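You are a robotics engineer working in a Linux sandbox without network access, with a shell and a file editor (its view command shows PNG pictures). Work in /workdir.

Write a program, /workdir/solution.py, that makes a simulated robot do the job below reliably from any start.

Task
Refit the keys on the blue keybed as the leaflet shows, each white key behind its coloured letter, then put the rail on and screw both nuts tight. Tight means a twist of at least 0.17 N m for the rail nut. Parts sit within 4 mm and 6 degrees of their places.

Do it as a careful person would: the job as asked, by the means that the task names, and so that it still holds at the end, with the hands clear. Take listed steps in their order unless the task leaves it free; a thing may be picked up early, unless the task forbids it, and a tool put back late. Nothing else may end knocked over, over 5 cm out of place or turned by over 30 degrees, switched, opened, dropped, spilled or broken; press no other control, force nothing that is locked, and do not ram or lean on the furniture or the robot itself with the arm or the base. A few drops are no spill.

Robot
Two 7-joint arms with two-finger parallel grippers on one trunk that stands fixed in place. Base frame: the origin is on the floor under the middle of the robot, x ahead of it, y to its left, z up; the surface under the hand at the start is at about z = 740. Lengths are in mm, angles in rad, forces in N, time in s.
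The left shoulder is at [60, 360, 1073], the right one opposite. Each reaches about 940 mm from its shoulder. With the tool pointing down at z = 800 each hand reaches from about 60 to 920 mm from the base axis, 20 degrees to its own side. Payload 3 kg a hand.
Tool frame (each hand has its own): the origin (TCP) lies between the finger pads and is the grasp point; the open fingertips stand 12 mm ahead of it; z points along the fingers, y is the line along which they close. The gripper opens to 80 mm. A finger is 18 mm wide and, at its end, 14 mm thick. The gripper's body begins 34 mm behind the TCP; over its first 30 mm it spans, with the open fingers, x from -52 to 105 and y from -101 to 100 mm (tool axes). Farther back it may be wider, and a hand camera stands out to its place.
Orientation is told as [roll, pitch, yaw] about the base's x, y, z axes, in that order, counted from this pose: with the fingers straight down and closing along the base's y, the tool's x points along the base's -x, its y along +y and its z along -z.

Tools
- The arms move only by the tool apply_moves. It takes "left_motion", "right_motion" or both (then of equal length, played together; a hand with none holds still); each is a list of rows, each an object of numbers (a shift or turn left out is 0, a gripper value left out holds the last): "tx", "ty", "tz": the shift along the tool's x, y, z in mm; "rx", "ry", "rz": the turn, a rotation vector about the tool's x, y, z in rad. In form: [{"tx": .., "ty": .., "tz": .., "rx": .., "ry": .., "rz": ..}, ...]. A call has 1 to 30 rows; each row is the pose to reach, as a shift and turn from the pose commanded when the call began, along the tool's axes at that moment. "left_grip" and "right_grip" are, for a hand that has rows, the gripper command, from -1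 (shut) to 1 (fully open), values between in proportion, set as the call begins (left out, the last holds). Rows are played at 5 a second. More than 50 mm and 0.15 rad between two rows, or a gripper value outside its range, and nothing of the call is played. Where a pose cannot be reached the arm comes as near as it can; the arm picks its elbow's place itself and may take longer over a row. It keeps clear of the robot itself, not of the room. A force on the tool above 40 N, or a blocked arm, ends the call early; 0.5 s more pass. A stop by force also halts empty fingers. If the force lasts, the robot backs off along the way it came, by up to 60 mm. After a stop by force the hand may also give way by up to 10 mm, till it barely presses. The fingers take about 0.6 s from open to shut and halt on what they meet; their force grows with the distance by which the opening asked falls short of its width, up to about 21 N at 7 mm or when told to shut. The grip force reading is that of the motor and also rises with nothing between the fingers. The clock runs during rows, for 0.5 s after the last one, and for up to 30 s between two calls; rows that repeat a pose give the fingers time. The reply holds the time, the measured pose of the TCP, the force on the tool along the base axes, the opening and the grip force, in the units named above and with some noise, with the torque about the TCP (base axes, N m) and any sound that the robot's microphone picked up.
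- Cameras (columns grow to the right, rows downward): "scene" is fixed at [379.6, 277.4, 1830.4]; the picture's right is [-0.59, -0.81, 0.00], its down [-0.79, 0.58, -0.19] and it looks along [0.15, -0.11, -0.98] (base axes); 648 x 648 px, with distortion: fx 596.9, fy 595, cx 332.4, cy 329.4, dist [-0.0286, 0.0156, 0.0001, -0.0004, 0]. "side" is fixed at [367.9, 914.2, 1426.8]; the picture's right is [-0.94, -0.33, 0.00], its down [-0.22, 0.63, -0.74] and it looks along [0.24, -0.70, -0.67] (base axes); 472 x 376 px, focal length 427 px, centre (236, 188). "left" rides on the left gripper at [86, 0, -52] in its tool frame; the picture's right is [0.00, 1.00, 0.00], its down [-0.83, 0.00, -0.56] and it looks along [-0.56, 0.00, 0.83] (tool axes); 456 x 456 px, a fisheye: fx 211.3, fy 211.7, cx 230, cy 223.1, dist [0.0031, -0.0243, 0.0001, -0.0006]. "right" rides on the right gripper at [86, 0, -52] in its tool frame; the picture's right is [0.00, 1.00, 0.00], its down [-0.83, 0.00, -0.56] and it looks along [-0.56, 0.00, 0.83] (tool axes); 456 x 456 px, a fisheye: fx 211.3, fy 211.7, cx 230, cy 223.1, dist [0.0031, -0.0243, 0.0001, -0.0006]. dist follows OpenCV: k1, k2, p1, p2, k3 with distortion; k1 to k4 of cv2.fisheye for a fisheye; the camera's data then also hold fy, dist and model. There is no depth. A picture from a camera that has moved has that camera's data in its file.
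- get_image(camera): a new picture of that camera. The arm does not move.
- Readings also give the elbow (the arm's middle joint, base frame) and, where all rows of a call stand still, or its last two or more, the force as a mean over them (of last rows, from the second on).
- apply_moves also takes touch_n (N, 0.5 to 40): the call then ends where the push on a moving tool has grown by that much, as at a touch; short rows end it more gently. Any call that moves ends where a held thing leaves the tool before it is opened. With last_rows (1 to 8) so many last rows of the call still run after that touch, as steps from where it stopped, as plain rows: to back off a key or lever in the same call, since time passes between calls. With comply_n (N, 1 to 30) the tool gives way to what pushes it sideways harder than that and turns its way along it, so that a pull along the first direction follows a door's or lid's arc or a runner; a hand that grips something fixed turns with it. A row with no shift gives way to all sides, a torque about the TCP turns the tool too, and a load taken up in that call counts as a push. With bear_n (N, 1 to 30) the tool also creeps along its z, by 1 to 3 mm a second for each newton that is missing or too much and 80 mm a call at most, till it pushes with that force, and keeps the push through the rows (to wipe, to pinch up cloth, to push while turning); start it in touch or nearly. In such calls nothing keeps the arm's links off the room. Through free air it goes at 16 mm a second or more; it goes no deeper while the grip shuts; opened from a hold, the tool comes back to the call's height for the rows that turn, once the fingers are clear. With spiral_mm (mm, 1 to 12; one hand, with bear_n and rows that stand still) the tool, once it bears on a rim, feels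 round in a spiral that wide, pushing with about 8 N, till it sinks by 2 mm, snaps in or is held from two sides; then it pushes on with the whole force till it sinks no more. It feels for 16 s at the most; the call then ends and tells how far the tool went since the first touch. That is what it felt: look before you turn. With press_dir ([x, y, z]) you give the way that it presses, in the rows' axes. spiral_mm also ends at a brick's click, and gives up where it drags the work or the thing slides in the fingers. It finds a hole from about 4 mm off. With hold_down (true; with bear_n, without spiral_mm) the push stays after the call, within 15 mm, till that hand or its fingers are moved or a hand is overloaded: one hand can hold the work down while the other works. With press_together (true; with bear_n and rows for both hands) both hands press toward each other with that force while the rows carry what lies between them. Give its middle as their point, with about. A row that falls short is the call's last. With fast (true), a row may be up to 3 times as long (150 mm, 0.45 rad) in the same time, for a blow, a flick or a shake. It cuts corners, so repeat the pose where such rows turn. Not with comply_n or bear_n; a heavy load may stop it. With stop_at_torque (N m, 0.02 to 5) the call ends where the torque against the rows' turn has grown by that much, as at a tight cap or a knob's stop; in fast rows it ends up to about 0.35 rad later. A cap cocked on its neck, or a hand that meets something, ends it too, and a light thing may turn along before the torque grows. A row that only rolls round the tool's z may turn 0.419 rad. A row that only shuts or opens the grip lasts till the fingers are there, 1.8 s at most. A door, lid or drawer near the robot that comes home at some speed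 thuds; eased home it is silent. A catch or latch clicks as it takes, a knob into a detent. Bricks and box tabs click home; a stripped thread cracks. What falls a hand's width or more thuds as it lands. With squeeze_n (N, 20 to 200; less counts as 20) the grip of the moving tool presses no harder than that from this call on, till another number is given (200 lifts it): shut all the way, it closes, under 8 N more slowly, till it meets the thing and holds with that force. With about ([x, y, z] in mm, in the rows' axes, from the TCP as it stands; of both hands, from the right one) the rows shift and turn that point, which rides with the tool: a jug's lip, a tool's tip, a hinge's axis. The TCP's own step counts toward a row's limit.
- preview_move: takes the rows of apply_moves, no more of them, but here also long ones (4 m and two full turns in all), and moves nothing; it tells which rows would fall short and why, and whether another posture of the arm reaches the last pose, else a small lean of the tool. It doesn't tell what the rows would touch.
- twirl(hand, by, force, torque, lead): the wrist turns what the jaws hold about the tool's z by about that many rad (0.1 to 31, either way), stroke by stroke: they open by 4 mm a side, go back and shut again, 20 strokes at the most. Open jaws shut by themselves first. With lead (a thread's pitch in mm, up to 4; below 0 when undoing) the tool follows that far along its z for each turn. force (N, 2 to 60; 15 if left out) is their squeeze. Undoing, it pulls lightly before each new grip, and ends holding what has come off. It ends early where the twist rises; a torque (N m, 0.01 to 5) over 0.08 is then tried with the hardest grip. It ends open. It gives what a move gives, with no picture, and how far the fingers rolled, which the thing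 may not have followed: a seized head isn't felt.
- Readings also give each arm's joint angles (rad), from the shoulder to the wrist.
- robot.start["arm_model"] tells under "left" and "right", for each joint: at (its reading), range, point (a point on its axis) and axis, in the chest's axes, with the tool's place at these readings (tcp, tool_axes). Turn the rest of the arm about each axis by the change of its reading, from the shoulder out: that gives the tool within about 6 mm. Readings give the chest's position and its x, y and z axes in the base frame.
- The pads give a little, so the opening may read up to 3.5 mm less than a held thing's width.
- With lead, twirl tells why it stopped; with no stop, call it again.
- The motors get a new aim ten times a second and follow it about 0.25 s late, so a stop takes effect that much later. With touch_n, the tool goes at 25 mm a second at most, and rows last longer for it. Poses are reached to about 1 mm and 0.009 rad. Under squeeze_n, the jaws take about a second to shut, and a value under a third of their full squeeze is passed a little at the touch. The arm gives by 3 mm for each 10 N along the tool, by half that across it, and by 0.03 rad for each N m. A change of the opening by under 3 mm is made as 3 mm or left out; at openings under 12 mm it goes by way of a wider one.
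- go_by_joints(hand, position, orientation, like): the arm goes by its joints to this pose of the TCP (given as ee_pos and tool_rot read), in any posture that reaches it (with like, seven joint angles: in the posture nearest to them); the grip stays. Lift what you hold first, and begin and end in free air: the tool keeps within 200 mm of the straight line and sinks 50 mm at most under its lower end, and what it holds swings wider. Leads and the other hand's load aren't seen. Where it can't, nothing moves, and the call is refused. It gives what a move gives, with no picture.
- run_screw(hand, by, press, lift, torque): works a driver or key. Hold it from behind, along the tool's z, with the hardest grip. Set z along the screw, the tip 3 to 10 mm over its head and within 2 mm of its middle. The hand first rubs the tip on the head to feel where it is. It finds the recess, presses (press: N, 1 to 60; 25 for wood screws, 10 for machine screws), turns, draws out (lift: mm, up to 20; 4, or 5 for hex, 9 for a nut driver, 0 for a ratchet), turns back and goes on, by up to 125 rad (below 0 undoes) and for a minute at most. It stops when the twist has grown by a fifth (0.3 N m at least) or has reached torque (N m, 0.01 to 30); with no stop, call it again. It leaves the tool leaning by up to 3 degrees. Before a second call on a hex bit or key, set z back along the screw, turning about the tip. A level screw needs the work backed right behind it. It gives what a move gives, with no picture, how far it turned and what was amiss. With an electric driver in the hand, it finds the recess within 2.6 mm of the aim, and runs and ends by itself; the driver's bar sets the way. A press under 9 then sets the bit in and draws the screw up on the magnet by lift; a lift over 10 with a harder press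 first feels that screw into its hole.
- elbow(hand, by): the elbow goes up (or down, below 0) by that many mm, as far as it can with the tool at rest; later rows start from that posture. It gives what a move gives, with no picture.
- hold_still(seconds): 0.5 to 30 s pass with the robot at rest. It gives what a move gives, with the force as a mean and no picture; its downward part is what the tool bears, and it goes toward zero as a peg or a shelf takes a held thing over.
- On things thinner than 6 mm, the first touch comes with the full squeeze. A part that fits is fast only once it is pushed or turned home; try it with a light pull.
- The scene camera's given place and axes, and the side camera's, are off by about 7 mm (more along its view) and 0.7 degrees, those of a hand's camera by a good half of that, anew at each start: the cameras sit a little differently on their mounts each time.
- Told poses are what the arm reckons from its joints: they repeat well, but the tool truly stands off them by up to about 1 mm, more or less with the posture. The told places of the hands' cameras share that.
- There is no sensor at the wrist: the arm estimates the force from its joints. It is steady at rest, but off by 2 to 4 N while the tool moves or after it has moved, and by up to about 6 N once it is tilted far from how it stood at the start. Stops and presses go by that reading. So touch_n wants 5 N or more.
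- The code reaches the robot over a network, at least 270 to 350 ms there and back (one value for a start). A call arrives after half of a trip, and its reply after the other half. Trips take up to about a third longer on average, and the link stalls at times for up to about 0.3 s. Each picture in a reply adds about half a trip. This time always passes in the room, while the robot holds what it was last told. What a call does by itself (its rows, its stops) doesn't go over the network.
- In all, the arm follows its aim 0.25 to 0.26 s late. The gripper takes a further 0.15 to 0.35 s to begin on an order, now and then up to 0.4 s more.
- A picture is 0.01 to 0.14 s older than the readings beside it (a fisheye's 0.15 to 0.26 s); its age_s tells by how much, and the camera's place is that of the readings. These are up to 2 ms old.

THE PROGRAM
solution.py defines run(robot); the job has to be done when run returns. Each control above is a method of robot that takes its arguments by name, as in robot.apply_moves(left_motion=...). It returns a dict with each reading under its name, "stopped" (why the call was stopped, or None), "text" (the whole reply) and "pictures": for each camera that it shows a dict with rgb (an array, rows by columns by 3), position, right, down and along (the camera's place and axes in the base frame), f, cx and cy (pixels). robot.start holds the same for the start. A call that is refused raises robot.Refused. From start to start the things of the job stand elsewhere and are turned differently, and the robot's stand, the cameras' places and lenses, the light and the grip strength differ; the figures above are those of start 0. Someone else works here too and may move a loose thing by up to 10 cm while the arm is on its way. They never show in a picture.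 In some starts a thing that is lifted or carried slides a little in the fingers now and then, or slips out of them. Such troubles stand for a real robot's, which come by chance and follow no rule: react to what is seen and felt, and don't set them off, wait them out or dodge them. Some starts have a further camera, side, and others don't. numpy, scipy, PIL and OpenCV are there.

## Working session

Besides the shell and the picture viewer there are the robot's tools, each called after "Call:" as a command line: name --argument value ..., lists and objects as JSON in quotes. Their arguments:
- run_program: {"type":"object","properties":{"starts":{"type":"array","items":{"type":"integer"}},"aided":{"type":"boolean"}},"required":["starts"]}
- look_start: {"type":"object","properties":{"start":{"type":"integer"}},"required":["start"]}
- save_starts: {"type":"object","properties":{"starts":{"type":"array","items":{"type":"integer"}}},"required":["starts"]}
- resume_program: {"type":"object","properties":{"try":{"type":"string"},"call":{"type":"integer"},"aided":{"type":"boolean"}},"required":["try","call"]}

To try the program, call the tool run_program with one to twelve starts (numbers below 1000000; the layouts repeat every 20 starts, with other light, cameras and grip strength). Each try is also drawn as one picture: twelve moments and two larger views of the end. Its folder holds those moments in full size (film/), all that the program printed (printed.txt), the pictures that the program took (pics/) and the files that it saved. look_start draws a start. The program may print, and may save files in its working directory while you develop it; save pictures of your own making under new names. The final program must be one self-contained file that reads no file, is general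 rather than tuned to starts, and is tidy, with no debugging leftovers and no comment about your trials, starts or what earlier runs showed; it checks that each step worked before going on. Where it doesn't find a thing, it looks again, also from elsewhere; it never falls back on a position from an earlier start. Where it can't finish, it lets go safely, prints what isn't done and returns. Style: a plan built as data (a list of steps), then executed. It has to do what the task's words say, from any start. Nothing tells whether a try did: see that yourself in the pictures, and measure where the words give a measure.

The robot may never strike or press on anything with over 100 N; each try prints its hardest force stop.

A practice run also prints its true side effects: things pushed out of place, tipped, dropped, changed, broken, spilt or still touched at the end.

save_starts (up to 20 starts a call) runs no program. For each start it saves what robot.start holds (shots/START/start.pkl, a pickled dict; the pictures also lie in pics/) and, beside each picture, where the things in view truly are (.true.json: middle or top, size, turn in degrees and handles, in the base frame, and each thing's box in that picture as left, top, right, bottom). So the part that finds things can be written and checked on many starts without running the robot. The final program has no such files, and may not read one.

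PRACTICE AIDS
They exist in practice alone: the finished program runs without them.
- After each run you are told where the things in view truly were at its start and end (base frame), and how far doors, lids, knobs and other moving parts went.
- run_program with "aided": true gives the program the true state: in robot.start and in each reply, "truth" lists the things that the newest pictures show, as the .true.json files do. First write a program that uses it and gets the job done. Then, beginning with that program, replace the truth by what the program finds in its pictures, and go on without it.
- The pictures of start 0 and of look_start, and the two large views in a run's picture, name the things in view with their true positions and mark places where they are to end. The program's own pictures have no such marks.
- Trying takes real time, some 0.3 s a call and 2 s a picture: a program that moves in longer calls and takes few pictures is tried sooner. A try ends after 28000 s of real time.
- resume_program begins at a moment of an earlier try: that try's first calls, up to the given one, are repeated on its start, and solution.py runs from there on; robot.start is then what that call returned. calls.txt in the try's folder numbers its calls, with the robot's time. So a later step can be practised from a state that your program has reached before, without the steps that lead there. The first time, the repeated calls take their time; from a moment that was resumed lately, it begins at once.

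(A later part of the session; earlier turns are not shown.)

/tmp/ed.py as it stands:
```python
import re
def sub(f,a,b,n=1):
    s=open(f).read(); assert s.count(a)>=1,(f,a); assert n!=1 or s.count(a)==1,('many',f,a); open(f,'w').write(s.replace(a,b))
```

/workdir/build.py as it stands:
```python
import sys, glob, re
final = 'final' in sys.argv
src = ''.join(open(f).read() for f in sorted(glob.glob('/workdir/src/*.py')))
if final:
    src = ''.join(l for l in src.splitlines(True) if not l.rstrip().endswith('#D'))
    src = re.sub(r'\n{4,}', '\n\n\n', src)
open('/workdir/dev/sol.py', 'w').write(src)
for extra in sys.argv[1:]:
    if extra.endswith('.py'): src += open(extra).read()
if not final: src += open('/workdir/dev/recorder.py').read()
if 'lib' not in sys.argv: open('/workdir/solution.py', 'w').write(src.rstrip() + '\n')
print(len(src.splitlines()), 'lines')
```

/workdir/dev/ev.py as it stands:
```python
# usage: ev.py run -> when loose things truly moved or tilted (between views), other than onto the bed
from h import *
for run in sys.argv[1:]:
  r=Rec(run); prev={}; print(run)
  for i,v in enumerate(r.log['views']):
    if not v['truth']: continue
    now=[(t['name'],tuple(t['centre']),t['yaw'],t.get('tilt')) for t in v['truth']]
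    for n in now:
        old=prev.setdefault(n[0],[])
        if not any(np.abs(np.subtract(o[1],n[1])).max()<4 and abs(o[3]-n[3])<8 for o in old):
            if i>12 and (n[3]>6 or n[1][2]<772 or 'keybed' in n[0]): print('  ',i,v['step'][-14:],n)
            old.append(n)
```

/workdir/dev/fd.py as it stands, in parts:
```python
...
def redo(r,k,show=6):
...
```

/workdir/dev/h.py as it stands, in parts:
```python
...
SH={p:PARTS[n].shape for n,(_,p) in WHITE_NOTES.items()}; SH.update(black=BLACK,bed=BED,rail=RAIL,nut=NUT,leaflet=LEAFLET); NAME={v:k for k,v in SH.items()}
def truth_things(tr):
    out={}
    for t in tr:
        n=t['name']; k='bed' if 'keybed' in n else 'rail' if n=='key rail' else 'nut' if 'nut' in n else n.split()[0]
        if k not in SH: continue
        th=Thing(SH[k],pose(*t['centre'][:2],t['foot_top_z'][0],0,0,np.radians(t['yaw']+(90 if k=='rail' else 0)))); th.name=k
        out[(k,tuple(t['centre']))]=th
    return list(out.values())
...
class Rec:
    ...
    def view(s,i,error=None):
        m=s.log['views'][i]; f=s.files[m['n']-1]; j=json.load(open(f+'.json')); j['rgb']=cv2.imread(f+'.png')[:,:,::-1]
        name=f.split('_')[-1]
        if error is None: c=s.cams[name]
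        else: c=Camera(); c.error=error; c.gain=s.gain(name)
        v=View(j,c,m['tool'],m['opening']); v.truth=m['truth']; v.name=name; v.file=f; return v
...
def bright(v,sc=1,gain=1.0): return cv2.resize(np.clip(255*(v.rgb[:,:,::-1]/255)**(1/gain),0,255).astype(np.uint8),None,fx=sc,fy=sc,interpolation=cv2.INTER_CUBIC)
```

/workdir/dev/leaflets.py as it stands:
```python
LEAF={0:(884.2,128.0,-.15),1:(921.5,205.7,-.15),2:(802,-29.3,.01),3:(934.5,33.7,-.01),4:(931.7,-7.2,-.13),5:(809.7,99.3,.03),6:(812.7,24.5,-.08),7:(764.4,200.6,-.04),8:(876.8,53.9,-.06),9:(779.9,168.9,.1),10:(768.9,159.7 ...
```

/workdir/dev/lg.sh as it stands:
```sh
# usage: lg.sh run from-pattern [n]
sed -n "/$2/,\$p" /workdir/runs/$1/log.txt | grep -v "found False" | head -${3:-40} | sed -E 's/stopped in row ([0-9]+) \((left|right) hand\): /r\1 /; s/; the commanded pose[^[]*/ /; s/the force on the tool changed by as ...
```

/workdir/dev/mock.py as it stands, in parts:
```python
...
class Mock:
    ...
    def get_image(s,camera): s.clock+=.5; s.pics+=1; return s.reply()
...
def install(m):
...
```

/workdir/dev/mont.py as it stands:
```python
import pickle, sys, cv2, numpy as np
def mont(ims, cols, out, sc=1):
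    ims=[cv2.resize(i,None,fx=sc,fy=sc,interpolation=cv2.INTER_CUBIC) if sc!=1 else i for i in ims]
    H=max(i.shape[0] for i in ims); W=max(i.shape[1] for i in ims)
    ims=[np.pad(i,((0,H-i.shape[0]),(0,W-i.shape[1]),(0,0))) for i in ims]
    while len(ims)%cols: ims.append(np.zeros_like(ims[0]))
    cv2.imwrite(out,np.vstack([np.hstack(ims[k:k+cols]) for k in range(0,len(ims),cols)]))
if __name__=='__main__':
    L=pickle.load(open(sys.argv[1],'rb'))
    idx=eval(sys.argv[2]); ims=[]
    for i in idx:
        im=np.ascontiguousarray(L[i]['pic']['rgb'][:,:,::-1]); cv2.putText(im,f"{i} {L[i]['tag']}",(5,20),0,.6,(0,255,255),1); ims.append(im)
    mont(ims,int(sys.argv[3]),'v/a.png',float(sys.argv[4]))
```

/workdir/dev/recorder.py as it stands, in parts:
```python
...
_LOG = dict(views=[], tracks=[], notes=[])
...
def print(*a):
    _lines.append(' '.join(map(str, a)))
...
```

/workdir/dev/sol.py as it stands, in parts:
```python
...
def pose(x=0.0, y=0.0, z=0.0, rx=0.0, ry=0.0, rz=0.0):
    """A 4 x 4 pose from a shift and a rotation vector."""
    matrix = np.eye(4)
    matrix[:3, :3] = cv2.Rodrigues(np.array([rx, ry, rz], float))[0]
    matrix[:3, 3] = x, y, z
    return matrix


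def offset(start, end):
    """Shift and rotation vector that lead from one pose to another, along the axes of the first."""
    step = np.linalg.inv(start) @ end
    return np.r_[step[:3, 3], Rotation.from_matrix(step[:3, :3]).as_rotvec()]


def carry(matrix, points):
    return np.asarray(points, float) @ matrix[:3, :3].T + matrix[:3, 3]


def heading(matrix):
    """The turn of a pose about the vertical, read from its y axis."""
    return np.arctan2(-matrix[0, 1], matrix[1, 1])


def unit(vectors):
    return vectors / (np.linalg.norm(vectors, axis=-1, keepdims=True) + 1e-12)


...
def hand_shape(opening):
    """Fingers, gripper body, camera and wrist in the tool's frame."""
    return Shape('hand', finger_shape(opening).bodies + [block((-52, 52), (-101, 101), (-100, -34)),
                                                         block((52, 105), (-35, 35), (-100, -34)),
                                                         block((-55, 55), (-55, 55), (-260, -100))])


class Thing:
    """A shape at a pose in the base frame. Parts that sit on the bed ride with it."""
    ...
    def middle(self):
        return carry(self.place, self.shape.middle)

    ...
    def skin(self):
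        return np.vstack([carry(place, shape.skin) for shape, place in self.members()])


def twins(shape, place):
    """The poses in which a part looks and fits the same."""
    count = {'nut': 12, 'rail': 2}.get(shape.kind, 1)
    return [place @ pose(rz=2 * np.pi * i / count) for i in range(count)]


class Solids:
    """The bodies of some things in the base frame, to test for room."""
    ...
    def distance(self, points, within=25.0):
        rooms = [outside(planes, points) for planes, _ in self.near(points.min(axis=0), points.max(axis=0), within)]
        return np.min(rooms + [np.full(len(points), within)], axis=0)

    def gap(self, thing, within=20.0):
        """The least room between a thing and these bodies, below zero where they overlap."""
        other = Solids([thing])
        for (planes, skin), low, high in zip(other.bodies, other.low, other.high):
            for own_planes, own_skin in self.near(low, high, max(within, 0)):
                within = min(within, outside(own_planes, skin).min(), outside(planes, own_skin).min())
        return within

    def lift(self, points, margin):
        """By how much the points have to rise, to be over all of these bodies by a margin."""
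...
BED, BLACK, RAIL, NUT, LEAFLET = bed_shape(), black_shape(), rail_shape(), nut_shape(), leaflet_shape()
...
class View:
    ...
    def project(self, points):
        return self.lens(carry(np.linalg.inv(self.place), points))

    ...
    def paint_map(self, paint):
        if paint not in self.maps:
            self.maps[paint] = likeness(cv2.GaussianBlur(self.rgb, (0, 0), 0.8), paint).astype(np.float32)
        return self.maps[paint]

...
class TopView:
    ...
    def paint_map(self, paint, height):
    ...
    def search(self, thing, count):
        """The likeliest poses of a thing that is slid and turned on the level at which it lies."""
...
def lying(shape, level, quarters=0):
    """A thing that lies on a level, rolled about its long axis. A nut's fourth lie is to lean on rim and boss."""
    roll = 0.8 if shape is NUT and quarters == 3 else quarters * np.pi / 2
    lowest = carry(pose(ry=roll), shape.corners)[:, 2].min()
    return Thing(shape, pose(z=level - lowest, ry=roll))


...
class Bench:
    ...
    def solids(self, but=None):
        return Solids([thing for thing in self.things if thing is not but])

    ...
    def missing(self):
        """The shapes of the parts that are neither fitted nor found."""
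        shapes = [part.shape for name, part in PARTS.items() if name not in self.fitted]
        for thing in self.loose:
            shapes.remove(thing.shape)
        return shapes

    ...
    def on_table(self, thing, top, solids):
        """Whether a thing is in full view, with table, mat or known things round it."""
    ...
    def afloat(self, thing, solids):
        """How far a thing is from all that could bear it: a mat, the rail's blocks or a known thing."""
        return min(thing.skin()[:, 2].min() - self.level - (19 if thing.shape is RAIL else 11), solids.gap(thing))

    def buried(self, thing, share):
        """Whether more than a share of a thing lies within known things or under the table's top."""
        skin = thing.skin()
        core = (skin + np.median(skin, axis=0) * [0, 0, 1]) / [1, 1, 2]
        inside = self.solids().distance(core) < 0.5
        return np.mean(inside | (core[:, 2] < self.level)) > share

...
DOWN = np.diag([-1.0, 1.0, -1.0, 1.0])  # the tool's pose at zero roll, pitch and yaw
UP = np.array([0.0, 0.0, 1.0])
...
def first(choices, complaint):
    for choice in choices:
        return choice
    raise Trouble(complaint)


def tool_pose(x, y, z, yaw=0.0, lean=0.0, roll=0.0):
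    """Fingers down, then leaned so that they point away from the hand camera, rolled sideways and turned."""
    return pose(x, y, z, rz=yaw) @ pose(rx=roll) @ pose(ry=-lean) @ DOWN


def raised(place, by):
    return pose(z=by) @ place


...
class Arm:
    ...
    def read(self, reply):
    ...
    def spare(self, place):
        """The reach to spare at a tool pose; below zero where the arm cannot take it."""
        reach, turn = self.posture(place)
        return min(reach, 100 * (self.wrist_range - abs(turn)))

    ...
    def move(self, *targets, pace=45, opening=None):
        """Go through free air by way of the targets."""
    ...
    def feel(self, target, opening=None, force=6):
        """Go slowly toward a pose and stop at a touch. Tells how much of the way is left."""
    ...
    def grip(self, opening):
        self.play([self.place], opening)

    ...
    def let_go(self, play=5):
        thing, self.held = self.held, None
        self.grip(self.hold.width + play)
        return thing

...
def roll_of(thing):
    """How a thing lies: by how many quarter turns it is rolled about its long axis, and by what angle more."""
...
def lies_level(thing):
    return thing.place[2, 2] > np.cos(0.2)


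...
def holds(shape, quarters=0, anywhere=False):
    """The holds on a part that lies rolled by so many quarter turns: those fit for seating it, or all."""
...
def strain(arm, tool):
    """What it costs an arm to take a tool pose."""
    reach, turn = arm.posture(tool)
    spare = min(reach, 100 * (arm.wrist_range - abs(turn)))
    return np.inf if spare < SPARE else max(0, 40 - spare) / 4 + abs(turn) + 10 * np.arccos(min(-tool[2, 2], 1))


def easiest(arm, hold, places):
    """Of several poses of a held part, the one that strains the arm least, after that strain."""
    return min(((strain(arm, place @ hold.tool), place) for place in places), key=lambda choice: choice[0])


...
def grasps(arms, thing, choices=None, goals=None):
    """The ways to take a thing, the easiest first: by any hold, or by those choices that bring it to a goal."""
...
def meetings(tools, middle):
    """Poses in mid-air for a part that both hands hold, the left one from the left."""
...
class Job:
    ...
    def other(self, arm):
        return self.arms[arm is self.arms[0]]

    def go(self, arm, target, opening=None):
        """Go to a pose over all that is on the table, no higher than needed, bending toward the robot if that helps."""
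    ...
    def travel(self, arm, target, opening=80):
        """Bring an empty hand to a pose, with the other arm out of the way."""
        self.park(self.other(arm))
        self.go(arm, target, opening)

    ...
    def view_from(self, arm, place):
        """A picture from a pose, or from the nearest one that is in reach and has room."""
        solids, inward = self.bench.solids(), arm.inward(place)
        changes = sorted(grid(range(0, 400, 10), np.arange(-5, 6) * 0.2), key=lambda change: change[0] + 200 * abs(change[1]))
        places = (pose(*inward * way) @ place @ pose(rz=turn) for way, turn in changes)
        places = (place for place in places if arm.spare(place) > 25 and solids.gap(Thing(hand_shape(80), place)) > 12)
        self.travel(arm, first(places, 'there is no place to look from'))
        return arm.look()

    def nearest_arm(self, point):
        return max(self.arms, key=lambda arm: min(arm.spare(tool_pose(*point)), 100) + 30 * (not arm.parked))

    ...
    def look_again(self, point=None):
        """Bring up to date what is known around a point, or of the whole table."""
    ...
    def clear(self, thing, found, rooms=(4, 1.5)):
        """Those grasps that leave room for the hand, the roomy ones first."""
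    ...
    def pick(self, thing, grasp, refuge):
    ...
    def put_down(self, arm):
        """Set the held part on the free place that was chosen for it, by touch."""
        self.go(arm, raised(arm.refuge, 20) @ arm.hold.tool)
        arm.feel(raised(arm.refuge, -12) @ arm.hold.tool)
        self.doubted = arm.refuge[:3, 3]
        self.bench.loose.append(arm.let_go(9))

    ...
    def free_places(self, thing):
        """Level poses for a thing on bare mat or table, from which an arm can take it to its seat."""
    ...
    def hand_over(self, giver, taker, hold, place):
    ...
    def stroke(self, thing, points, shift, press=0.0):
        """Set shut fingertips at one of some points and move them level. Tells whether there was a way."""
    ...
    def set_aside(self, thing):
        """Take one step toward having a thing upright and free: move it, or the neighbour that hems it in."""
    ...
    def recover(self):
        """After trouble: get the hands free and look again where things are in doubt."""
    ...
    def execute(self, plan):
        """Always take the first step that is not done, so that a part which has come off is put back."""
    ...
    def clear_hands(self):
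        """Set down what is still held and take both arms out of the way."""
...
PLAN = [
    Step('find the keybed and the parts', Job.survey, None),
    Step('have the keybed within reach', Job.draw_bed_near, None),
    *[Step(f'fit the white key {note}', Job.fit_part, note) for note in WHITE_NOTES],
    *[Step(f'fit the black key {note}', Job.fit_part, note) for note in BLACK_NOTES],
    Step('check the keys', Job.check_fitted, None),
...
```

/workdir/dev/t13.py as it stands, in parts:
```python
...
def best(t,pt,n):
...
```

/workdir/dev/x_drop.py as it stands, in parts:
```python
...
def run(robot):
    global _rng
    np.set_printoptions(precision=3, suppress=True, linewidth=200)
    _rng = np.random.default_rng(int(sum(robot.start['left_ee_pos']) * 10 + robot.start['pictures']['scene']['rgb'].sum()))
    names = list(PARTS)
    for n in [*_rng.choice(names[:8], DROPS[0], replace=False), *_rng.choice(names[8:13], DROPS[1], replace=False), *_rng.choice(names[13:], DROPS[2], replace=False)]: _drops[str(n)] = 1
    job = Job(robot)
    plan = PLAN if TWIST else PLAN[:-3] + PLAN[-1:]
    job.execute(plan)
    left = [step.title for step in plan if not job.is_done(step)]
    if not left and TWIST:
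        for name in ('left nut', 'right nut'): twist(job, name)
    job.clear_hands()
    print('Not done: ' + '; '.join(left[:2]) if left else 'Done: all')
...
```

```bash
cd /workdir; cat > dev/x_lie.py <<'E'


# ---- development only: lay parts down awkwardly, to try the recovery
def truth(job, word):
    tr = job.robot.get_image(camera='scene').get('truth') or []
    _LOG['robot'] = None
    return [(t['centre'], t['yaw'], t['tilt']) for t in tr if word in t['name'] and (t['tilt'] > 3 or t['centre'][2] < 755)]


def nearest(job, shape, point):
    return min((t for t in job.bench.loose if t.shape is shape), key=lambda t: np.linalg.norm(t.middle - point))


def right_it(job, shape, point):
    bench = job.bench
    for _ in range(5):
        try:
            things = [t for t in bench.loose if t.shape is shape and not lies_level(t)]
            if shape in bench.missing():
                job.look_again(point); continue
            if not things:
                print('RIGHTED: ' + shape.kind); return
            point = things[0].middle
            job.set_aside(things[0])
        except Trouble as trouble:
            print(f'trouble: {trouble}'); job.recover()
    print('NOT RIGHTED: ' + shape.kind)


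def lean_nut(job, nut):
    bench = job.bench
    choices = [h for h in holds(NUT, 0, True) if abs(h.cost - 1.5) < 0.01 and offset(DOWN, h.tool)[3] > 0]
    grasp = first(job.clear(nut, grasps(job.arms, nut, choices)), 'no grasp')
    place = first(job.free_places(nut), 'no place'); arm = grasp.arm
    job.pick(nut, grasp, grasp.start)
    tools = [tool_pose(*place[:2, 3], 0, yaw, -0.68) for yaw in np.arange(12) * np.pi / 6]
    tools = [raised(t, 752 - Thing(NUT, t @ np.linalg.inv(arm.hold.tool)).skin()[:, 2].min()) for t in tools]
    tool = min((t for t in tools if bench.solids().gap(Thing(hand_shape(40), t)) > 4), key=lambda t: strain(arm, t))
    job.go(arm, raised(tool, 15)); arm.feel(tool); print('  tilt', np.arccos(arm.held.place[2, 2]))
    point = arm.let_go(12).middle; job.look_again(point)
    return point


def rim_nut(job, nut):
    u = unit(nut.place[:3, 2] * (1, 1, 0)); yaw = np.arctan2(u[1], u[0]); best = []
    for y in (yaw, yaw + np.pi):
        a = tool_pose(*nut.middle + (0, 0, 5), y); b = tool_pose(*nut.middle + (0, 0, 10), y, -0.7)
        best.append((abs((b @ np.linalg.inv(a) @ nut.place)[2, 2]), a, b))
    _, a, b = min(best, key=lambda c: c[0]); arm = max(job.arms, key=lambda arm: min(arm.spare(a), arm.spare(b)))
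    job.travel(arm, raised(a, 30), 40); arm.feel(a); arm.grip(0); print('  rim grip', arm.opening)
    arm.move(raised(a, 25), raised(b, 20)); arm.feel(b); arm.grip(40); job.bench.loose.remove(nut); job.look_again(nut.middle)
    return nut.middle


def flip_nut(job, nut):
    grasp = first(job.clear(nut, grasps(job.arms, nut)), 'no grasp'); giver, taker = grasp.arm, job.other(grasp.arm)
    place = first(job.free_places(nut), 'no place')
    job.pick(nut, grasp, grasp.start)
    over = pose(z=14, ry=np.pi); giver.held.place = giver.held.place @ over
    giver.hold = giver.hold._replace(tool=np.linalg.inv(over) @ giver.hold.tool)
    hold = holds(NUT, 0, True)[0]; hold = hold._replace(tool=pose(rz=heading(giver.hold.tool) + np.pi / 2 - heading(hold.tool)) @ hold.tool)
    tools = (giver.hold.tool, hold.tool)[::giver.side]
    cost, meeting = min(((sum(strain(arm, p @ t) for arm, t in zip(job.arms, tools)), p) for p in meetings(tools, (520, 0, 970))), key=lambda c: c[0])
    track, job.bench.track = job.bench.track, lambda *a: None
    try: job.hand_over(giver, taker, hold, meeting)
    finally: job.bench.track = track
    taker.refuge = easiest(taker, hold, twins(NUT, place))[1]
    job.put_down(taker); point = job.bench.loose.pop().middle; job.look_again(point)
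    return point


def gap_key(job, key, side):
    bench = job.bench
    goal = bench.bed.place @ pose(side * 123, 0, 21)
    grasp = first(job.clear(key, grasps(job.arms, key, holds(BLACK), [goal])), 'no grasp'); arm = grasp.arm
    job.pick(key, grasp, grasp.start)
    job.go(arm, raised(goal, 30) @ arm.hold.tool); arm.feel(raised(goal, 4) @ arm.hold.tool); arm.let_go(30)
    job.look_again(goal[:3, 3]); key = nearest(job, BLACK, goal[:3, 3])
    out = side * bench.bed.place[:3, 0]; room = (carry(np.linalg.inv(bench.bed.place), key.skin())[:, 0] * side).min() - 119.5
    print('  in gap', key.middle.round(), roll_of(key), round(room))
    if room > 4:
        job.stroke(key, [key.middle + UP * Solids([key]).lift(key.middle[None], 0)], -out * (room - 1), 2.5)
    return goal[:3, 3]


def run(robot):
    np.set_printoptions(precision=3, suppress=True, linewidth=200)
    job = Job(robot); job.execute(PLAN[:1]); bench = job.bench
    nut = lambda: min((t for t in bench.loose if t.shape is NUT), key=lambda t: (t.place[2, 2] > 0.9, t.place[0, 3] + abs(t.place[1, 3])))
    def rim():
        lean_nut(job, nut())
        return rim_nut(job, nut()) if not lies_level(nut()) else nut().middle
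    side = 1 if robot.start['left_ee_pos'][0] * 10 % 2 < 1 else -1
    scenes = [('gap', BLACK, lambda: gap_key(job, nearest(job, BLACK, carry(bench.bed.place, (side * 200, -60, 0))), side)),
              ('lean', NUT, lambda: lean_nut(job, nut())), ('rim', NUT, rim), ('flip', NUT, lambda: flip_nut(job, nut()))]
    for name, shape, make in scenes:
        job.step = name
        print('SCENE ' + name)
        try:
            point = make()
            print(f'made {name}: ', [(t.middle.round().tolist(), round(np.arccos(t.place[2, 2]), 2)) for t in bench.loose if not lies_level(t)], len(bench.missing()))
            right_it(job, shape, point)
        except (Trouble, robot.Refused, ValueError) as trouble:
            print(f'scene trouble: {trouble}')
            try: job.recover()
            except Trouble: pass
    job.clear_hands()
E
python3 - <<'E'
import re
s=open('/workdir/dev/x_lie.py').read(); a=s.index('def truth'); b=s.index('def nearest'); open('/workdir/dev/x_lie.py','w').write(s[:a]+s[b:])
E
python3 build.py dev/x_lie.py; cd dev; python3 -c "
from h import *
print([(round(h.cost,2),offset(DOWN,h.tool).round(2)) for h in holds(NUT,0,True)[:6]])
print([ (round(h.cost,2),h.tool[:3,2].round(2),h.tool[:3,0].round(2)) for h in holds(NUT,0,True) if abs(h.cost-1.5)<.01 and offset(DOWN,h.tool)[3]>0])"
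```

```text
1947 lines
[(np.float64(0.0), array([  0.  ,   0.  , -15.5 ,   0.  ,   0.  ,  -1.57])), (np.float64(0.75), array([  0.  ,   0.  , -16.41,  -0.12,  -0.12,  -1.57])), (np.float64(0.75), array([  0.  ,   0.  , -16.41,   0.12,   0.12,  -1.57])), (np.float64(1.5), array([  0.  ,   0.  , -17.03,  -0.24,  -0.24,  -1.56])), (np.float64(1.5), array([  0.  ,   0.  , -17.03,   0.24,   0.24,  -1.56])), (np.float64(2.5), array([  0.  ,   0.  , -17.39,  -0.39,  -0.39,  -1.54]))]
[(np.float64(1.5), array([-0.  , -0.3 , -0.96]), array([-0.  , -0.96,  0.3 ]))]
```

```bash
cd /workdir; sed -i 's/offset(DOWN, h.tool)\[3\] > 0/h.tool[2, 0] < 0/' dev/x_lie.py; python3 build.py dev/x_lie.py; cd dev; cat > /tmp/mx.py <<'E'
import sys; sys.path.insert(0,'/workdir/dev')
from mock import *
m=Mock(9); install(m); exec(open('/workdir/dev/x_lie.py').read(),sol.__dict__)
ji=Job.__init__
def j(s,r): ji(s,r); m.arms={a.name:a for a in s.arms}; m.job=s
Job.__init__=j
sol.print=lambda *a:(print(*a) if str(a[0])[0]!=' ' or 'stroke' in a[0] or 'tilt' in a[0] else None)
sol.run(m); print(m.warn)
E
timeout 550 python3 /tmp/mx.py 2>&1 | cut -c1-250 | tail -40
```

```text
1947 lines
find the keybed and the parts 0 0
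leaflet [780. 169. 740.] 0.1 0.9
survey [584. 203. 740.] -1.658 [array([0., 0., 0., 0., 0., 0.]), array([0., 0., 0., 0., 0., 0.])] missing []
SCENE gap
  stroke right [-668.    -42.   -791.6     0.      0.     -1.48] [ 5. 52. -0.] 2.5
  stroked [ 0.   0.  -2.5  0.   0.   0. ] [0, 0, 0]
made gap:  [] 1
NOT RIGHTED: black
SCENE lean
  tilt 0.9800000000000004
made lean:  [([583.0, -32.0, 760.0], np.float64(0.98))] 1
  stroke left [-582.55   -2.57 -780.16    0.      0.      1.57] [ -0. -36.   0.] 0.0
  stroked [-16.   0.   0.   0.   0.   0.] [0, 0, 0]
  stroke left [-582.55   -2.57 -780.16    0.      0.      1.57] [ -0. -36.   0.] 0.0
  stroked [-16.   0.   0.   0.   0.   0.] [0, 0, 0]
  stroke left [-582.55   -2.57 -780.16    0.      0.      1.57] [ -0. -36.   0.] 0.0
  stroked [-16.   0.   0.   0.   0.   0.] [0, 0, 0]
  stroke left [-582.55   -2.57 -780.16    0.      0.      1.57] [ -0. -36.   0.] 0.0
  stroked [-16.   0.   0.   0.   0.   0.] [0, 0, 0]
  stroke left [-582.55   -2.57 -780.16    0.      0.      1.57] [ -0. -36.   0.] 0.0
  stroked [-16.   0.   0.   0.   0.   0.] [0, 0, 0]
NOT RIGHTED: nut
SCENE rim
scene trouble: the fingers met something beside the part
SCENE flip
scene trouble: no grasp
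["gap: left ['hand-bed'] touch=6", 'gap: released in the air at 767', "gap: right ['hand-black'] touch=6", "gap: right ['hand-black'] touch=20", "lean: left ['hand-nut'] touch=20", "rim: left ['hand-bed'] touch=None", "rim: left ['hand-bed'] touch=6"
```

```bash
cd /workdir; python3 - <<'E'
import sys; sys.path.insert(0,'/tmp')
from ed import sub
f='dev/x_lie.py'
sub(f,"place = first(job.free_places(nut), 'no place'); arm = grasp.arm","place = pose(*nut.place[:3, 3]); arm = grasp.arm")
sub(f,"place = first(job.free_places(nut), 'no place')","place = pose(*nut.place[:3, 3])")
sub(f,"pose(side * 123, 0, 21)","pose(side * 122, -30, 21)")
E
python3 build.py dev/x_lie.py
```

```text
1947 lines
```

Call:
run_program --starts '[129,131,132,138]' --aided true

```text
start 129: the program ran to its end; ended at 498 s after 198 calls; force stops 0; side effects: none; picture: runs/022_start129/film.png
truly, at the start (base frame, mm): blue keybed middle [584.0, 203.0, 781.0], turned -95.0 degrees; red dot key middle [508.0, -77.0, 759.0], turned -89.0 degrees; black key middle [546.0, 570.0, 764.0], turned -90.0 degrees; orange dot key middle [520.0, 523.0, 759.0], turned -90.0 degrees; black key middle [534.0, -30.0, 764.0], turned -89.0 degrees; yellow dot key middle [520.0, 382.0, 759.0], turned -90.0 degrees; green dot key middle [493.0, -221.0, 759.0], turned 82.0 degrees; black key middle [546.0, 429.0, 764.0], turned -90.0 degrees; teal dot key middle [520.0, 617.0, 759.0], turned -90.0 degrees; black key middle [536.0, -171.0, 764.0], turned -89.0 degrees; blue dot key middle [507.0, 17.0, 759.0], turned -89.0 degrees; black key middle [668.0, -42.0, 764.0], turned 1.0 degrees; purple dot key middle [509.0, -124.0, 759.0], turned -89.0 degrees; pink dot key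 middle [520.0, 476.0, 759.0], turned -90.0 degrees; key rail middle [680.0, 500.0, 763.0], turned -90.0 degrees; rail nut middle [670.0, -158.0, 756.0], turned -89.0 degrees
truly, at the end (base frame, mm): blue keybed middle [584.0, 203.0, 781.0], turned -95.0 degrees; red dot key middle [508.0, -77.0, 759.0], turned -89.0 degrees; black key middle [546.0, 571.0, 764.0], turned -90.0 degrees; orange dot key middle [520.0, 524.0, 759.0], turned -90.0 degrees; black key middle [534.0, -30.0, 764.0], turned -89.0 degrees; yellow dot key middle [436.0, 261.0, 750.0], turned 0.0 degrees; green dot key middle [493.0, -221.0, 759.0], turned 82.0 degrees; black key middle [390.0, 284.0, 755.0], turned 180.0 degrees; teal dot key middle [520.0, 618.0, 759.0], turned -90.0 degrees; black key middle [536.0, -171.0, 764.0], turned -89.0 degrees; blue dot key middle [507.0, 17.0, 759.0], turned -89.0 degrees; black key middle [668.0, -42.0, 764.0], turned 1.0 degrees; purple dot key middle [509.0, -124.0, 759.0], turned -89.0 degrees; pink dot key middle [520.0, 477.0, 759.0], turned -90.0 degrees; key rail middle [680.0, 500.0, 763.0], turned -90.0 degrees; rail nut middle [496.0, 63.0, 747.0], turned -13.0 degrees
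made gap:  [([565.0, 344.0, 753.0], np.float64(1.3))] 0
RIGHTED: black
made lean:  [] 0
RIGHTED: nut
scene trouble: min() iterable argument is empty
made flip:  [([655.0, -150.0, 758.0], np.float64(3.11))] 0
RIGHTED: nut
real 648 cpu 132

start 131: the program ran to its end; ended at 613 s after 208 calls; force stops 0; side effects: none; picture: runs/022_start131/film.png
truly, at the start (base frame, mm): blue keybed middle [604.0, 214.0, 781.0], turned -88.0 degrees; red dot key middle [520.0, -77.0, 759.0], turned -90.0 degrees; black key middle [576.0, 570.0, 764.0], turned -96.0 degrees; orange dot key middle [523.0, 530.0, 759.0], turned -92.0 degrees; black key middle [546.0, -30.0, 764.0], turned -90.0 degrees; yellow dot key middle [517.0, 389.0, 759.0], turned -92.0 degrees; green dot key middle [520.0, -218.0, 759.0], turned -90.0 degrees; black key middle [545.0, 435.0, 764.0], turned -92.0 degrees; teal dot key middle [526.0, 624.0, 759.0], turned -92.0 degrees; black key middle [546.0, -171.0, 764.0], turned -90.0 degrees; blue dot key middle [520.0, 17.0, 759.0], turned -90.0 degrees; black key middle [680.0, -44.0, 764.0], turned 0.0 degrees; purple dot key middle [520.0, -124.0, 759.0], turned -90.0 degrees; pink dot key middle [521.0, 483.0, 759.0], turned -92.0 degrees; key rail middle [682.0, 501.0, 763.0], turned -92.0 degrees; rail nut middle [680.0, -160.0, 756.0], turned -90.0 degrees
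truly, at the end (base frame, mm): blue keybed middle [604.0, 214.0, 781.0], turned -88.0 degrees; red dot key middle [520.0, -77.0, 759.0], turned -90.0 degrees; black key middle [576.0, 570.0, 764.0], turned -96.0 degrees; orange dot key middle [523.0, 530.0, 759.0], turned -92.0 degrees; black key middle [546.0, -30.0, 764.0], turned -90.0 degrees; yellow dot key middle [457.0, 273.0, 750.0], turned 1.0 degrees; green dot key middle [520.0, -218.0, 759.0], turned -90.0 degrees; black key middle [531.0, 348.0, 751.0], turned -93.0 degrees; teal dot key middle [526.0, 624.0, 759.0], turned -92.0 degrees; black key middle [546.0, -171.0, 764.0], turned -90.0 degrees; blue dot key middle [520.0, 17.0, 759.0], turned -90.0 degrees; black key middle [680.0, -44.0, 764.0], turned 0.0 degrees; purple dot key middle [520.0, -124.0, 759.0], turned -90.0 degrees; pink dot key middle [521.0, 483.0, 759.0], turned -92.0 degrees; key rail middle [682.0, 501.0, 763.0], turned -92.0 degrees; rail nut middle [472.0, 75.0, 747.0], turned -112.0 degrees
made gap:  [([569.0, 350.0, 754.0], np.float64(1.35))] 0
NOT RIGHTED: black
made lean:  [] 1
RIGHTED: nut
scene trouble: min() iterable argument is empty
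made flip:  [([664.0, -145.0, 756.0], np.float64(3.12))] 1
RIGHTED: nut
real 779 cpu 234

start 132: the program ran to its end; ended at 520 s after 173 calls; force stops 0; side effects: none; picture: runs/022_start132/film.png
truly, at the start (base frame, mm): blue keybed middle [560.0, -17.0, 781.0], turned -91.0 degrees; red dot key middle [520.0, -277.0, 759.0], turned -90.0 degrees; black key middle [527.0, 369.0, 764.0], turned -91.0 degrees; orange dot key middle [500.0, 323.0, 759.0], turned -91.0 degrees; black key middle [546.0, -230.0, 764.0], turned -90.0 degrees; yellow dot key middle [496.0, 182.0, 759.0], turned -91.0 degrees; green dot key middle [520.0, -418.0, 759.0], turned -90.0 degrees; black key middle [523.0, 228.0, 764.0], turned -91.0 degrees; teal dot key middle [502.0, 417.0, 759.0], turned -91.0 degrees; black key middle [533.0, -375.0, 764.0], turned 92.0 degrees; blue dot key middle [520.0, -183.0, 759.0], turned -90.0 degrees; black key middle [680.0, -244.0, 764.0], turned 0.0 degrees; purple dot key middle [520.0, -324.0, 759.0], turned -90.0 degrees; pink dot key middle [498.0, 276.0, 759.0], turned -91.0 degrees; key rail middle [659.0, 296.0, 763.0], turned -91.0 degrees; rail nut middle [680.0, -360.0, 756.0], turned -90.0 degrees
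truly, at the end (base frame, mm): blue keybed middle [560.0, -17.0, 781.0], turned -91.0 degrees; red dot key middle [520.0, -277.0, 759.0], turned -90.0 degrees; black key middle [527.0, 369.0, 764.0], turned -91.0 degrees; orange dot key middle [505.0, 322.0, 759.0], turned -92.0 degrees; black key middle [526.0, -153.0, 755.0], turned -90.0 degrees; yellow dot key middle [496.0, 182.0, 759.0], turned -91.0 degrees; green dot key middle [520.0, -418.0, 759.0], turned -90.0 degrees; black key middle [523.0, 228.0, 764.0], turned -91.0 degrees; teal dot key middle [502.0, 417.0, 759.0], turned -91.0 degrees; black key middle [533.0, -375.0, 764.0], turned 92.0 degrees; blue dot key middle [388.0, -118.0, 750.0], turned 0.0 degrees; black key middle [680.0, -205.0, 764.0], turned 0.0 degrees; purple dot key middle [520.0, -324.0, 759.0], turned -90.0 degrees; pink dot key middle [498.0, 276.0, 759.0], turned -91.0 degrees; key rail middle [659.0, 296.0, 763.0], turned -91.0 degrees; rail nut middle [52.0, 228.0, 53.0], turned 123.0 degrees
made gap:  [] 1
NOT RIGHTED: black
made lean:  [([525.0, -152.0, 756.0], np.float64(1.34))] 0
RIGHTED: nut
made rim:  [([525.0, -152.0, 756.0], np.float64(1.34))] 0
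RIGHTED: nut
scene trouble: the left arm cannot reach its aim
clear the hands: the part slipped out of the fingers
real 683 cpu 213

start 138: the program ran to its end; ended at 492 s after 172 calls; force stops 0; side effects: none; picture: runs/022_start138/film.png
truly, at the start (base frame, mm): blue keybed middle [602.0, 150.0, 781.0], turned -92.0 degrees; red dot key middle [521.0, -131.0, 759.0], turned -94.0 degrees; black key middle [532.0, 526.0, 764.0], turned -90.0 degrees; orange dot key middle [506.0, 479.0, 759.0], turned -90.0 degrees; black key middle [550.0, -86.0, 764.0], turned -94.0 degrees; yellow dot key middle [505.0, 338.0, 759.0], turned -90.0 degrees; green dot key middle [510.0, -271.0, 759.0], turned -94.0 degrees; black key middle [531.0, 385.0, 764.0], turned -90.0 degrees; teal dot key middle [506.0, 573.0, 759.0], turned -90.0 degrees; black key middle [540.0, -226.0, 764.0], turned -94.0 degrees; blue dot key middle [528.0, -37.0, 759.0], turned -94.0 degrees; black key middle [683.0, -110.0, 764.0], turned -4.0 degrees; purple dot key middle [517.0, -178.0, 759.0], turned -94.0 degrees; pink dot key middle [505.0, 432.0, 759.0], turned -90.0 degrees; key rail middle [666.0, 455.0, 763.0], turned -90.0 degrees; rail nut middle [674.0, -226.0, 756.0], turned -94.0 degrees
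truly, at the end (base frame, mm): blue keybed middle [602.0, 150.0, 781.0], turned -92.0 degrees; red dot key middle [521.0, -131.0, 759.0], turned -94.0 degrees; black key middle [532.0, 526.0, 764.0], turned -90.0 degrees; orange dot key middle [506.0, 479.0, 759.0], turned -90.0 degrees; black key middle [566.0, 14.0, 746.0], turned 55.0 degrees; yellow dot key middle [505.0, 338.0, 759.0], turned -90.0 degrees; green dot key middle [510.0, -271.0, 759.0], turned -94.0 degrees; black key middle [531.0, 385.0, 764.0], turned -90.0 degrees; teal dot key middle [506.0, 573.0, 759.0], turned -90.0 degrees; black key middle [540.0, -226.0, 764.0], turned -94.0 degrees; blue dot key middle [462.0, 102.0, 750.0], turned 0.0 degrees; black key middle [683.0, -110.0, 764.0], turned -4.0 degrees; purple dot key middle [517.0, -178.0, 759.0], turned -94.0 degrees; pink dot key middle [505.0, 432.0, 759.0], turned -90.0 degrees; key rail middle [666.0, 455.0, 763.0], turned -90.0 degrees; rail nut middle [631.0, -174.0, 756.0], turned 144.0 degrees
made gap:  [([566.0, 13.0, 746.0], np.float64(1.64))] 0
trouble: the part cannot be taken where it lies
NOT RIGHTED: black
made lean:  [] 1
RIGHTED: nut
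made rim:  [] 1
RIGHTED: nut
scene trouble: the left arm cannot reach its aim
clear the hands: the left arm cannot reach its aim
real 639 cpu 200
```

```bash
cd /workdir/dev; for s in 131 138; do echo == $s; sh lg.sh 022_start$s "SCENE gap" 200 | grep -vE "elbow|between|grip|pick " | sed '/SCENE lean/q' | cut -c1-125; python3 ev.py 022_start$s | grep gap; done
```

```text
== 131
SCENE gap
 look again [570.999 335.786 760.426]
 found True black [570. 335. 751.] roll -1.35 pitch 0 26 0.69 1.0
 in gap [569. 350. 754.] (3, np.float64(0.219474829624829)) 0
made gap: [([569.0, 350.0, 754.0], np.float64(1.35))] 0
 aside to [457.553 272.174 739.718] 0 quarters (0, np.float64(0.011123910552406729)) left [-4.7 -27.67 -23.5 0. 0. -1.57]
 STOP left [462.4 245. 763.1] r4 touch [-0.8, -1.3, 0.4]
 STOP left [462.4 244.8 763.1] r2 touch [-0.7, -1.8, -0.4]
 stroke left [-569.31 349.94 -772.24 0. 0. 1.55] [-40. -1. -0.] 2.5
 STOP left [569.4 350.6 772.7] r4 touch [-0.7, -0.4, 1.4]
 STOP left [569.2 350.3 772.6] r1 touch [0.2, -1.0, 1.3]
 stroked [-0.95 -39.72 -1.3 -0. 0. 0. ] [2.6, -1.1, 1.3]
 look again [549.317 349.523 754.089]
 look again [569.312 349.94 754.089]
 look again [569.312 349.94 754.089]
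 look again [569.312 349.94 754.089]
NOT RIGHTED: black
SCENE lean
   15 gap ('black key', (570.0, 350.0, 753.0), -83.0, 76)
   23 gap ('yellow dot key', (457.0, 273.0, 750.0), 1.0, 0)
   23 gap ('black key', (531.0, 348.0, 751.0), -93.0, 76)
== 138
SCENE gap
 look again [568.23 28.333 760.408]
 found True black [566. 29. 747.] roll 1.64 pitch 0 18 0.63 1.0
 in gap [566. 13. 746.] (1, np.float64(0.06835346878550563)) 1
made gap: [([566.0, 13.0, 746.0], np.float64(1.64))] 0
 aside to [461.644 102.169 739.721] 0 quarters (0, np.float64(-0.006971291302044221)) left [-1.68 5.53 -23.5 0. 0. 1.57]
 STOP left [463.9 107.5 764.1] r4 touch [-0.1, -1.3, 2.7]
 STOP left [463.5 107.7 764.1] r2 touch [0.3, -0.9, 1.5]
trouble: the part cannot be taken where it lies
 look again [565.78 13.286 746.405]
 look again [565.78 13.286 746.405]
 look again [565.78 13.286 746.405]
 look again [565.78 13.286 746.405]
NOT RIGHTED: black
SCENE lean
   15 gap ('black key', (566.0, 14.0, 746.0), 55.0, 90)
   23 gap ('blue dot key', (462.0, 102.0, 750.0), 0.0, 0)
```

```bash
cd /workdir/dev; for s in 131 138; do sed -n '/stroked\|trouble/,/SCENE lean/p' ../runs/022_start$s/log.txt | head -8 | cut -c1-110; done; for s in 129 132; do echo == $s; sh lg.sh 022_start$s "SCENE gap" 200 | grep -vE "elbow|between|grip|pick |STOP" | sed '/SCENE lean/q' | cut -c1-125; python3 ev.py 022_start$s | grep gap; done; python3 - <<'E'
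from h import *
ims=[]
for run,k in (('022_start131',2),('022_start138',1),('022_start132',1)):
    r=Rec(run); f=r.log['finds'][k]; print(f['views'])
    for i in f['views'][-3:-1]:
        v=r.view(i); im=bright(v,2,1.3); p=v.project(np.r_[(f['low']+f['high'])/2,750][None])[0]*2
        m=p.astype(int).clip(175,912-175); ims.append(im[m[1]-175:m[1]+175,m[0]-175:m[0]+175])
cv2.imwrite('/workdir/v/a.png',np.vstack([np.hstack(ims[0::2]),np.hstack(ims[1::2])]))
E
```

```text
  stroked [ -0.95 -39.72  -1.3   -0.     0.     0.  ] [2.6, -1.1, 1.3]
  look again [549.317 349.523 754.089]
  found False black [531. 334. 748.] roll -1.33 pitch 0.03 26 0.7 1.0
  found False black [531. 334. 748.] roll -1.33 pitch 0.03 26 0.71 1.0
  found False black [531. 334. 748.] roll -1.33 pitch 0.03 24 0.7 1.0
  found False black [531. 334. 747.] roll -1.32 pitch 0.03 24 0.7 1.0
  found False black [544.  11. 749.] roll 0.82 pitch 0.03 8 0.87 0.83
  found False black [542.  16. 755.] roll -0.82 pitch -0.09 6 0.68 0.83
trouble: the part cannot be taken where it lies
  look again [565.78   13.286 746.405]
  found False black [695. 203. 752.] roll -0.67 pitch 0.01 16 0.86 1.0
  found False black [566.  29. 748.] roll 1.64 pitch -0.01 9 0.67 1.0
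  found False black [566.   8. 746.] roll -1.49 pitch -0.01 8 0.68 0.97
  found False black [566.  29. 748.] roll 1.63 pitch -0.02 8 0.64 1.0
  found False black [ 539. -195.  747.] roll -0.84 pitch -0.02 5 0.57 1.0
  found False black [566.  30. 750.] roll 1.65 pitch -0.05 4 0.57 1.0
== 129
SCENE gap
 look again [566.334 327.331 761.146]
 found True black [564. 330. 749.] roll -1.3 pitch 0 20 0.64 1.0
 in gap [565. 344. 753.] (3, np.float64(0.2711630790593802)) 1
made gap: [([565.0, 344.0, 753.0], np.float64(1.3))] 0
 aside to [435.751 262.601 740.292] 0 quarters (0, np.float64(0.006522978461479303)) left [-4.7 83. -23.5 0. 0. -1.57]
 stroke left [-565.41 344.34 -771.44 0. 0. 0.07] [-40. 3. -0.] 2.5
 stroked [37.84 0.65 -3.37 -0. 0 0. ] [3.0, -0.4, 4.0]
 SHORT left [-1.9 0.25 -3.9 -0. 0 0. ] [526. 348. 799.] [0.428, 0.358, -0.34, 2.485, 0.354, 0.335, -0.302]
 look again [545.463 345.761 753.203]
 found True black [526. 330. 753.] roll -1.47 pitch 0 49 0.88 1.0
 aside to [389.415 285.664 740.279] 3.14 quarters (3, np.float64(0.10414182881016654)) right [0. 57. -24.41 0.12 -0.12 1.57]
 meet [-0.948 2.438 0.47 0 0.023 -0.003] 0.64
RIGHTED: black
SCENE lean
   15 gap ('black key', (565.0, 344.0, 752.0), -89.0, 74)
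   23 gap ('yellow dot key', (436.0, 261.0, 750.0), 0.0, 0)
   23 gap ('black key', (528.0, 345.0, 754.0), -85.0, 84)
   31 gap ('black key', (515.0, -3.0, 963.0), 113.0, 40)
== 132
SCENE gap
 look again [527.494 -138.908 760.969]
 in gap [679. -245. 765.] (0, np.float64(-0.04667967027774605)) 40
 stroke right [-678.82 -244.62 -792.03 0. 0. -1.55] [1. 39. -0.] 2.5
 stroked [-39.5 0.52 -2.52 0. 0. 0. ] [-2.2, 0.9, 7.5]
 look again [679.298 -224.965 764.668]
 found True black [679. -205. 750.] roll 0 pitch 0 51 0.96 0.98
made gap: [] 1
 look again [527.494 -138.908 760.969]
 look again [527.494 -138.908 760.969]
 look again [527.494 -138.908 760.969]
 look again [527.494 -138.908 760.969]
 found True black [525. -137. 752.] roll 1.34 pitch 0 25 0.68 1.0
 aside to [388.25 -117.435 740.525] 0 quarters (0, np.float64(-0.031017425581781236)) right [-1.68 49.8 -23.5 0. 0. -1.57]
NOT RIGHTED: black
SCENE lean
   15 gap ('black key', (526.0, -153.0, 755.0), -90.0, 66)
   20 gap ('black key', (680.0, -205.0, 764.0), 0.0, 0)
[23, 24, 25, 26, 27]
[15, 16, 17, 18, 19]
[15, 16, 17, 18, 19]
```

View /workdir/v/a.png

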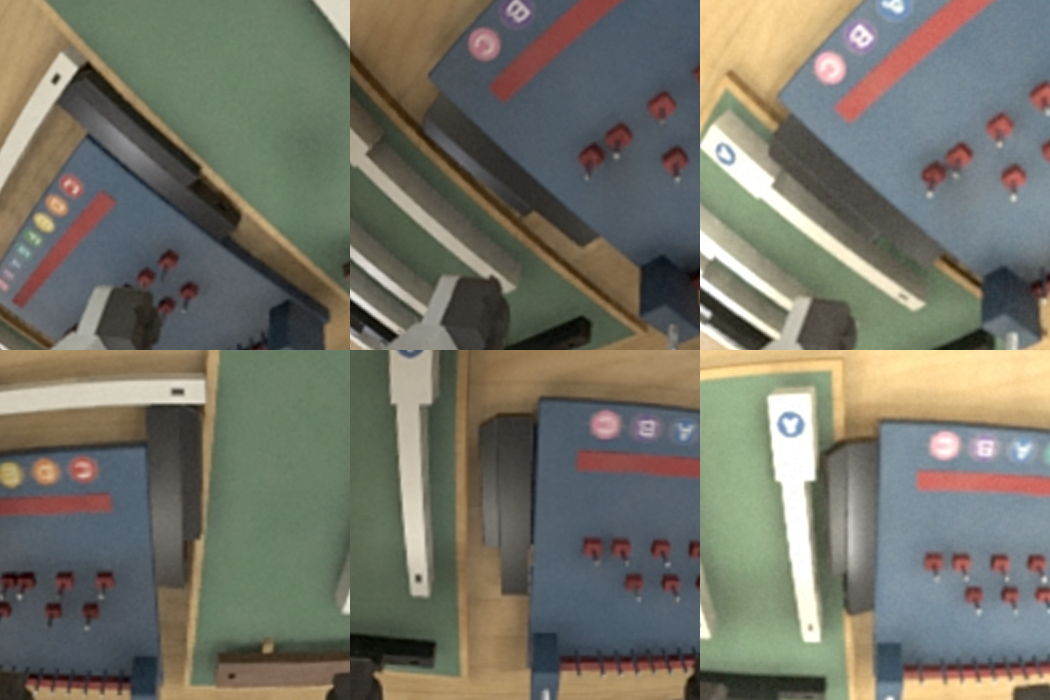

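```bash
cd /workdir/dev; cat > t36.py <<'E'
from fd import *
run,k,p=sys.argv[1].split(':'); p=np.array(eval(p))
b,V,new=redo(Rec(run),int(k),0)
L=[(t,h,q) for t,h,q in b.tried if np.linalg.norm(t.middle[:2]-p)<30]
for t,h,q in sorted(L,key=lambda l:-l[0].evidence)[:5]:
    b.loose=[u for u in b.loose if u not in new]
    skin=t.skin(); core=(skin+np.median(skin,axis=0)*[0,0,1])/[1,1,2]
    print(h,q,t.middle.round(),roll_of(t)[0],round(roll_of(t)[1],2),round(t.match,2),round(t.evidence),'inside',[round(np.mean(Solids([u]).distance(core)<.5),2) for u in b.things if Solids([u]).gap(t)<5],'afloat',round(b.afloat(t,b.solids()),1))
top=b.top
for q in (0,1,3):
    P=top.search(lying(BLACK,b.level+6,q),40); print(q,[(i,round(float(s),2),b.buried(Thing(BLACK,a),.5),b.on_table(Thing(BLACK,a),top,b.solids())) for i,(a,s) in enumerate(zip(P,top.last)) if np.linalg.norm(Thing(BLACK,a).middle[:2]-p)<30],np.round(top.last[:8],2))
cv2.imwrite('/workdir/v/b%s.png'%run[-1],cv2.resize(np.uint8(255*top.paint_map('black',b.level+18))[::-1],None,fx=2,fy=2))
E
python3 t36.py 022_start131:2:531,348 > /tmp/a.txt & python3 t36.py 022_start132:1:526,-153; wait; cat /tmp/a.txt; python3 -c "
import cv2,numpy as np
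cv2.imwrite('/workdir/v/a.png',np.hstack([cv2.imread('/workdir/v/b%d.png'%i) for i in (1,2)]))"
```

```text
022_start132:1 ['black'] 62 tried 28 s; truth [('black key', (526.0, -153.0, 755.0), -90.0, 66)]
22.0 1.0 [ 525. -152.  756.] 1 -0.31 0.67 22 inside [np.float64(0.15), np.float64(0.0)] afloat -5.5
6.0 1.0 [ 525. -152.  756.] 1 -0.31 0.67 22 inside [np.float64(0.15), np.float64(0.0)] afloat -5.5
22.0 1.0 [ 525. -152.  756.] 1 -0.31 0.67 21 inside [np.float64(0.15), np.float64(0.0)] afloat -5.5
6.0 1.0 [ 525. -152.  756.] 1 -0.31 0.67 21 inside [np.float64(0.15), np.float64(0.0)] afloat -5.5
6.0 1.0 [ 525. -142.  752.] 1 0.29 0.56 6 inside [np.float64(0.37)] afloat -8.2
0 [(3, 0.43, np.False_, True)] [0.51 0.44 0.43 0.43 0.42 0.4  0.39 0.38]
1 [(0, 0.64, np.False_, True), (2, 0.52, np.False_, True)] [0.64 0.53 0.52 0.52 0.43 0.34 0.33 0.31]
3 [(0, 0.6, np.False_, True), (1, 0.54, np.False_, True)] [0.6  0.54 0.53 0.52 0.42 0.37 0.33 0.32]
022_start131:2 ['black'] 62 tried 26 s; truth [('black key', (531.0, 348.0, 751.0), -93.0, 76)]
6.0 3.0 [530. 349. 751.] 3 0.25 0.72 28 inside [np.float64(0.11), np.float64(0.09)] afloat -11.0
6.0 3.0 [530. 349. 751.] 3 0.25 0.72 28 inside [np.float64(0.11), np.float64(0.09)] afloat -11.0
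38.0 3.0 [531. 349. 751.] 3 0.24 0.71 25 inside [np.float64(0.12), np.float64(0.09)] afloat -10.7
22.0 3.0 [530. 349. 751.] 3 0.24 0.69 23 inside [np.float64(0.11), np.float64(0.09)] afloat -10.8
6.0 1.0 [530. 344. 751.] 1 0.13 0.52 3 inside [np.float64(0.16), np.float64(0.06)] afloat -7.3
0 [(0, 0.54, np.False_, True)] [0.54 0.51 0.49 0.43 0.42 0.42 0.41 0.41]
1 [(0, 0.68, np.False_, True), (1, 0.66, np.False_, True)] [0.68 0.66 0.55 0.54 0.41 0.4  0.39 0.38]
3 [(0, 0.71, np.False_, True), (1, 0.62, np.False_, True)] [0.71 0.62 0.55 0.52 0.42 0.39 0.39 0.39]
```

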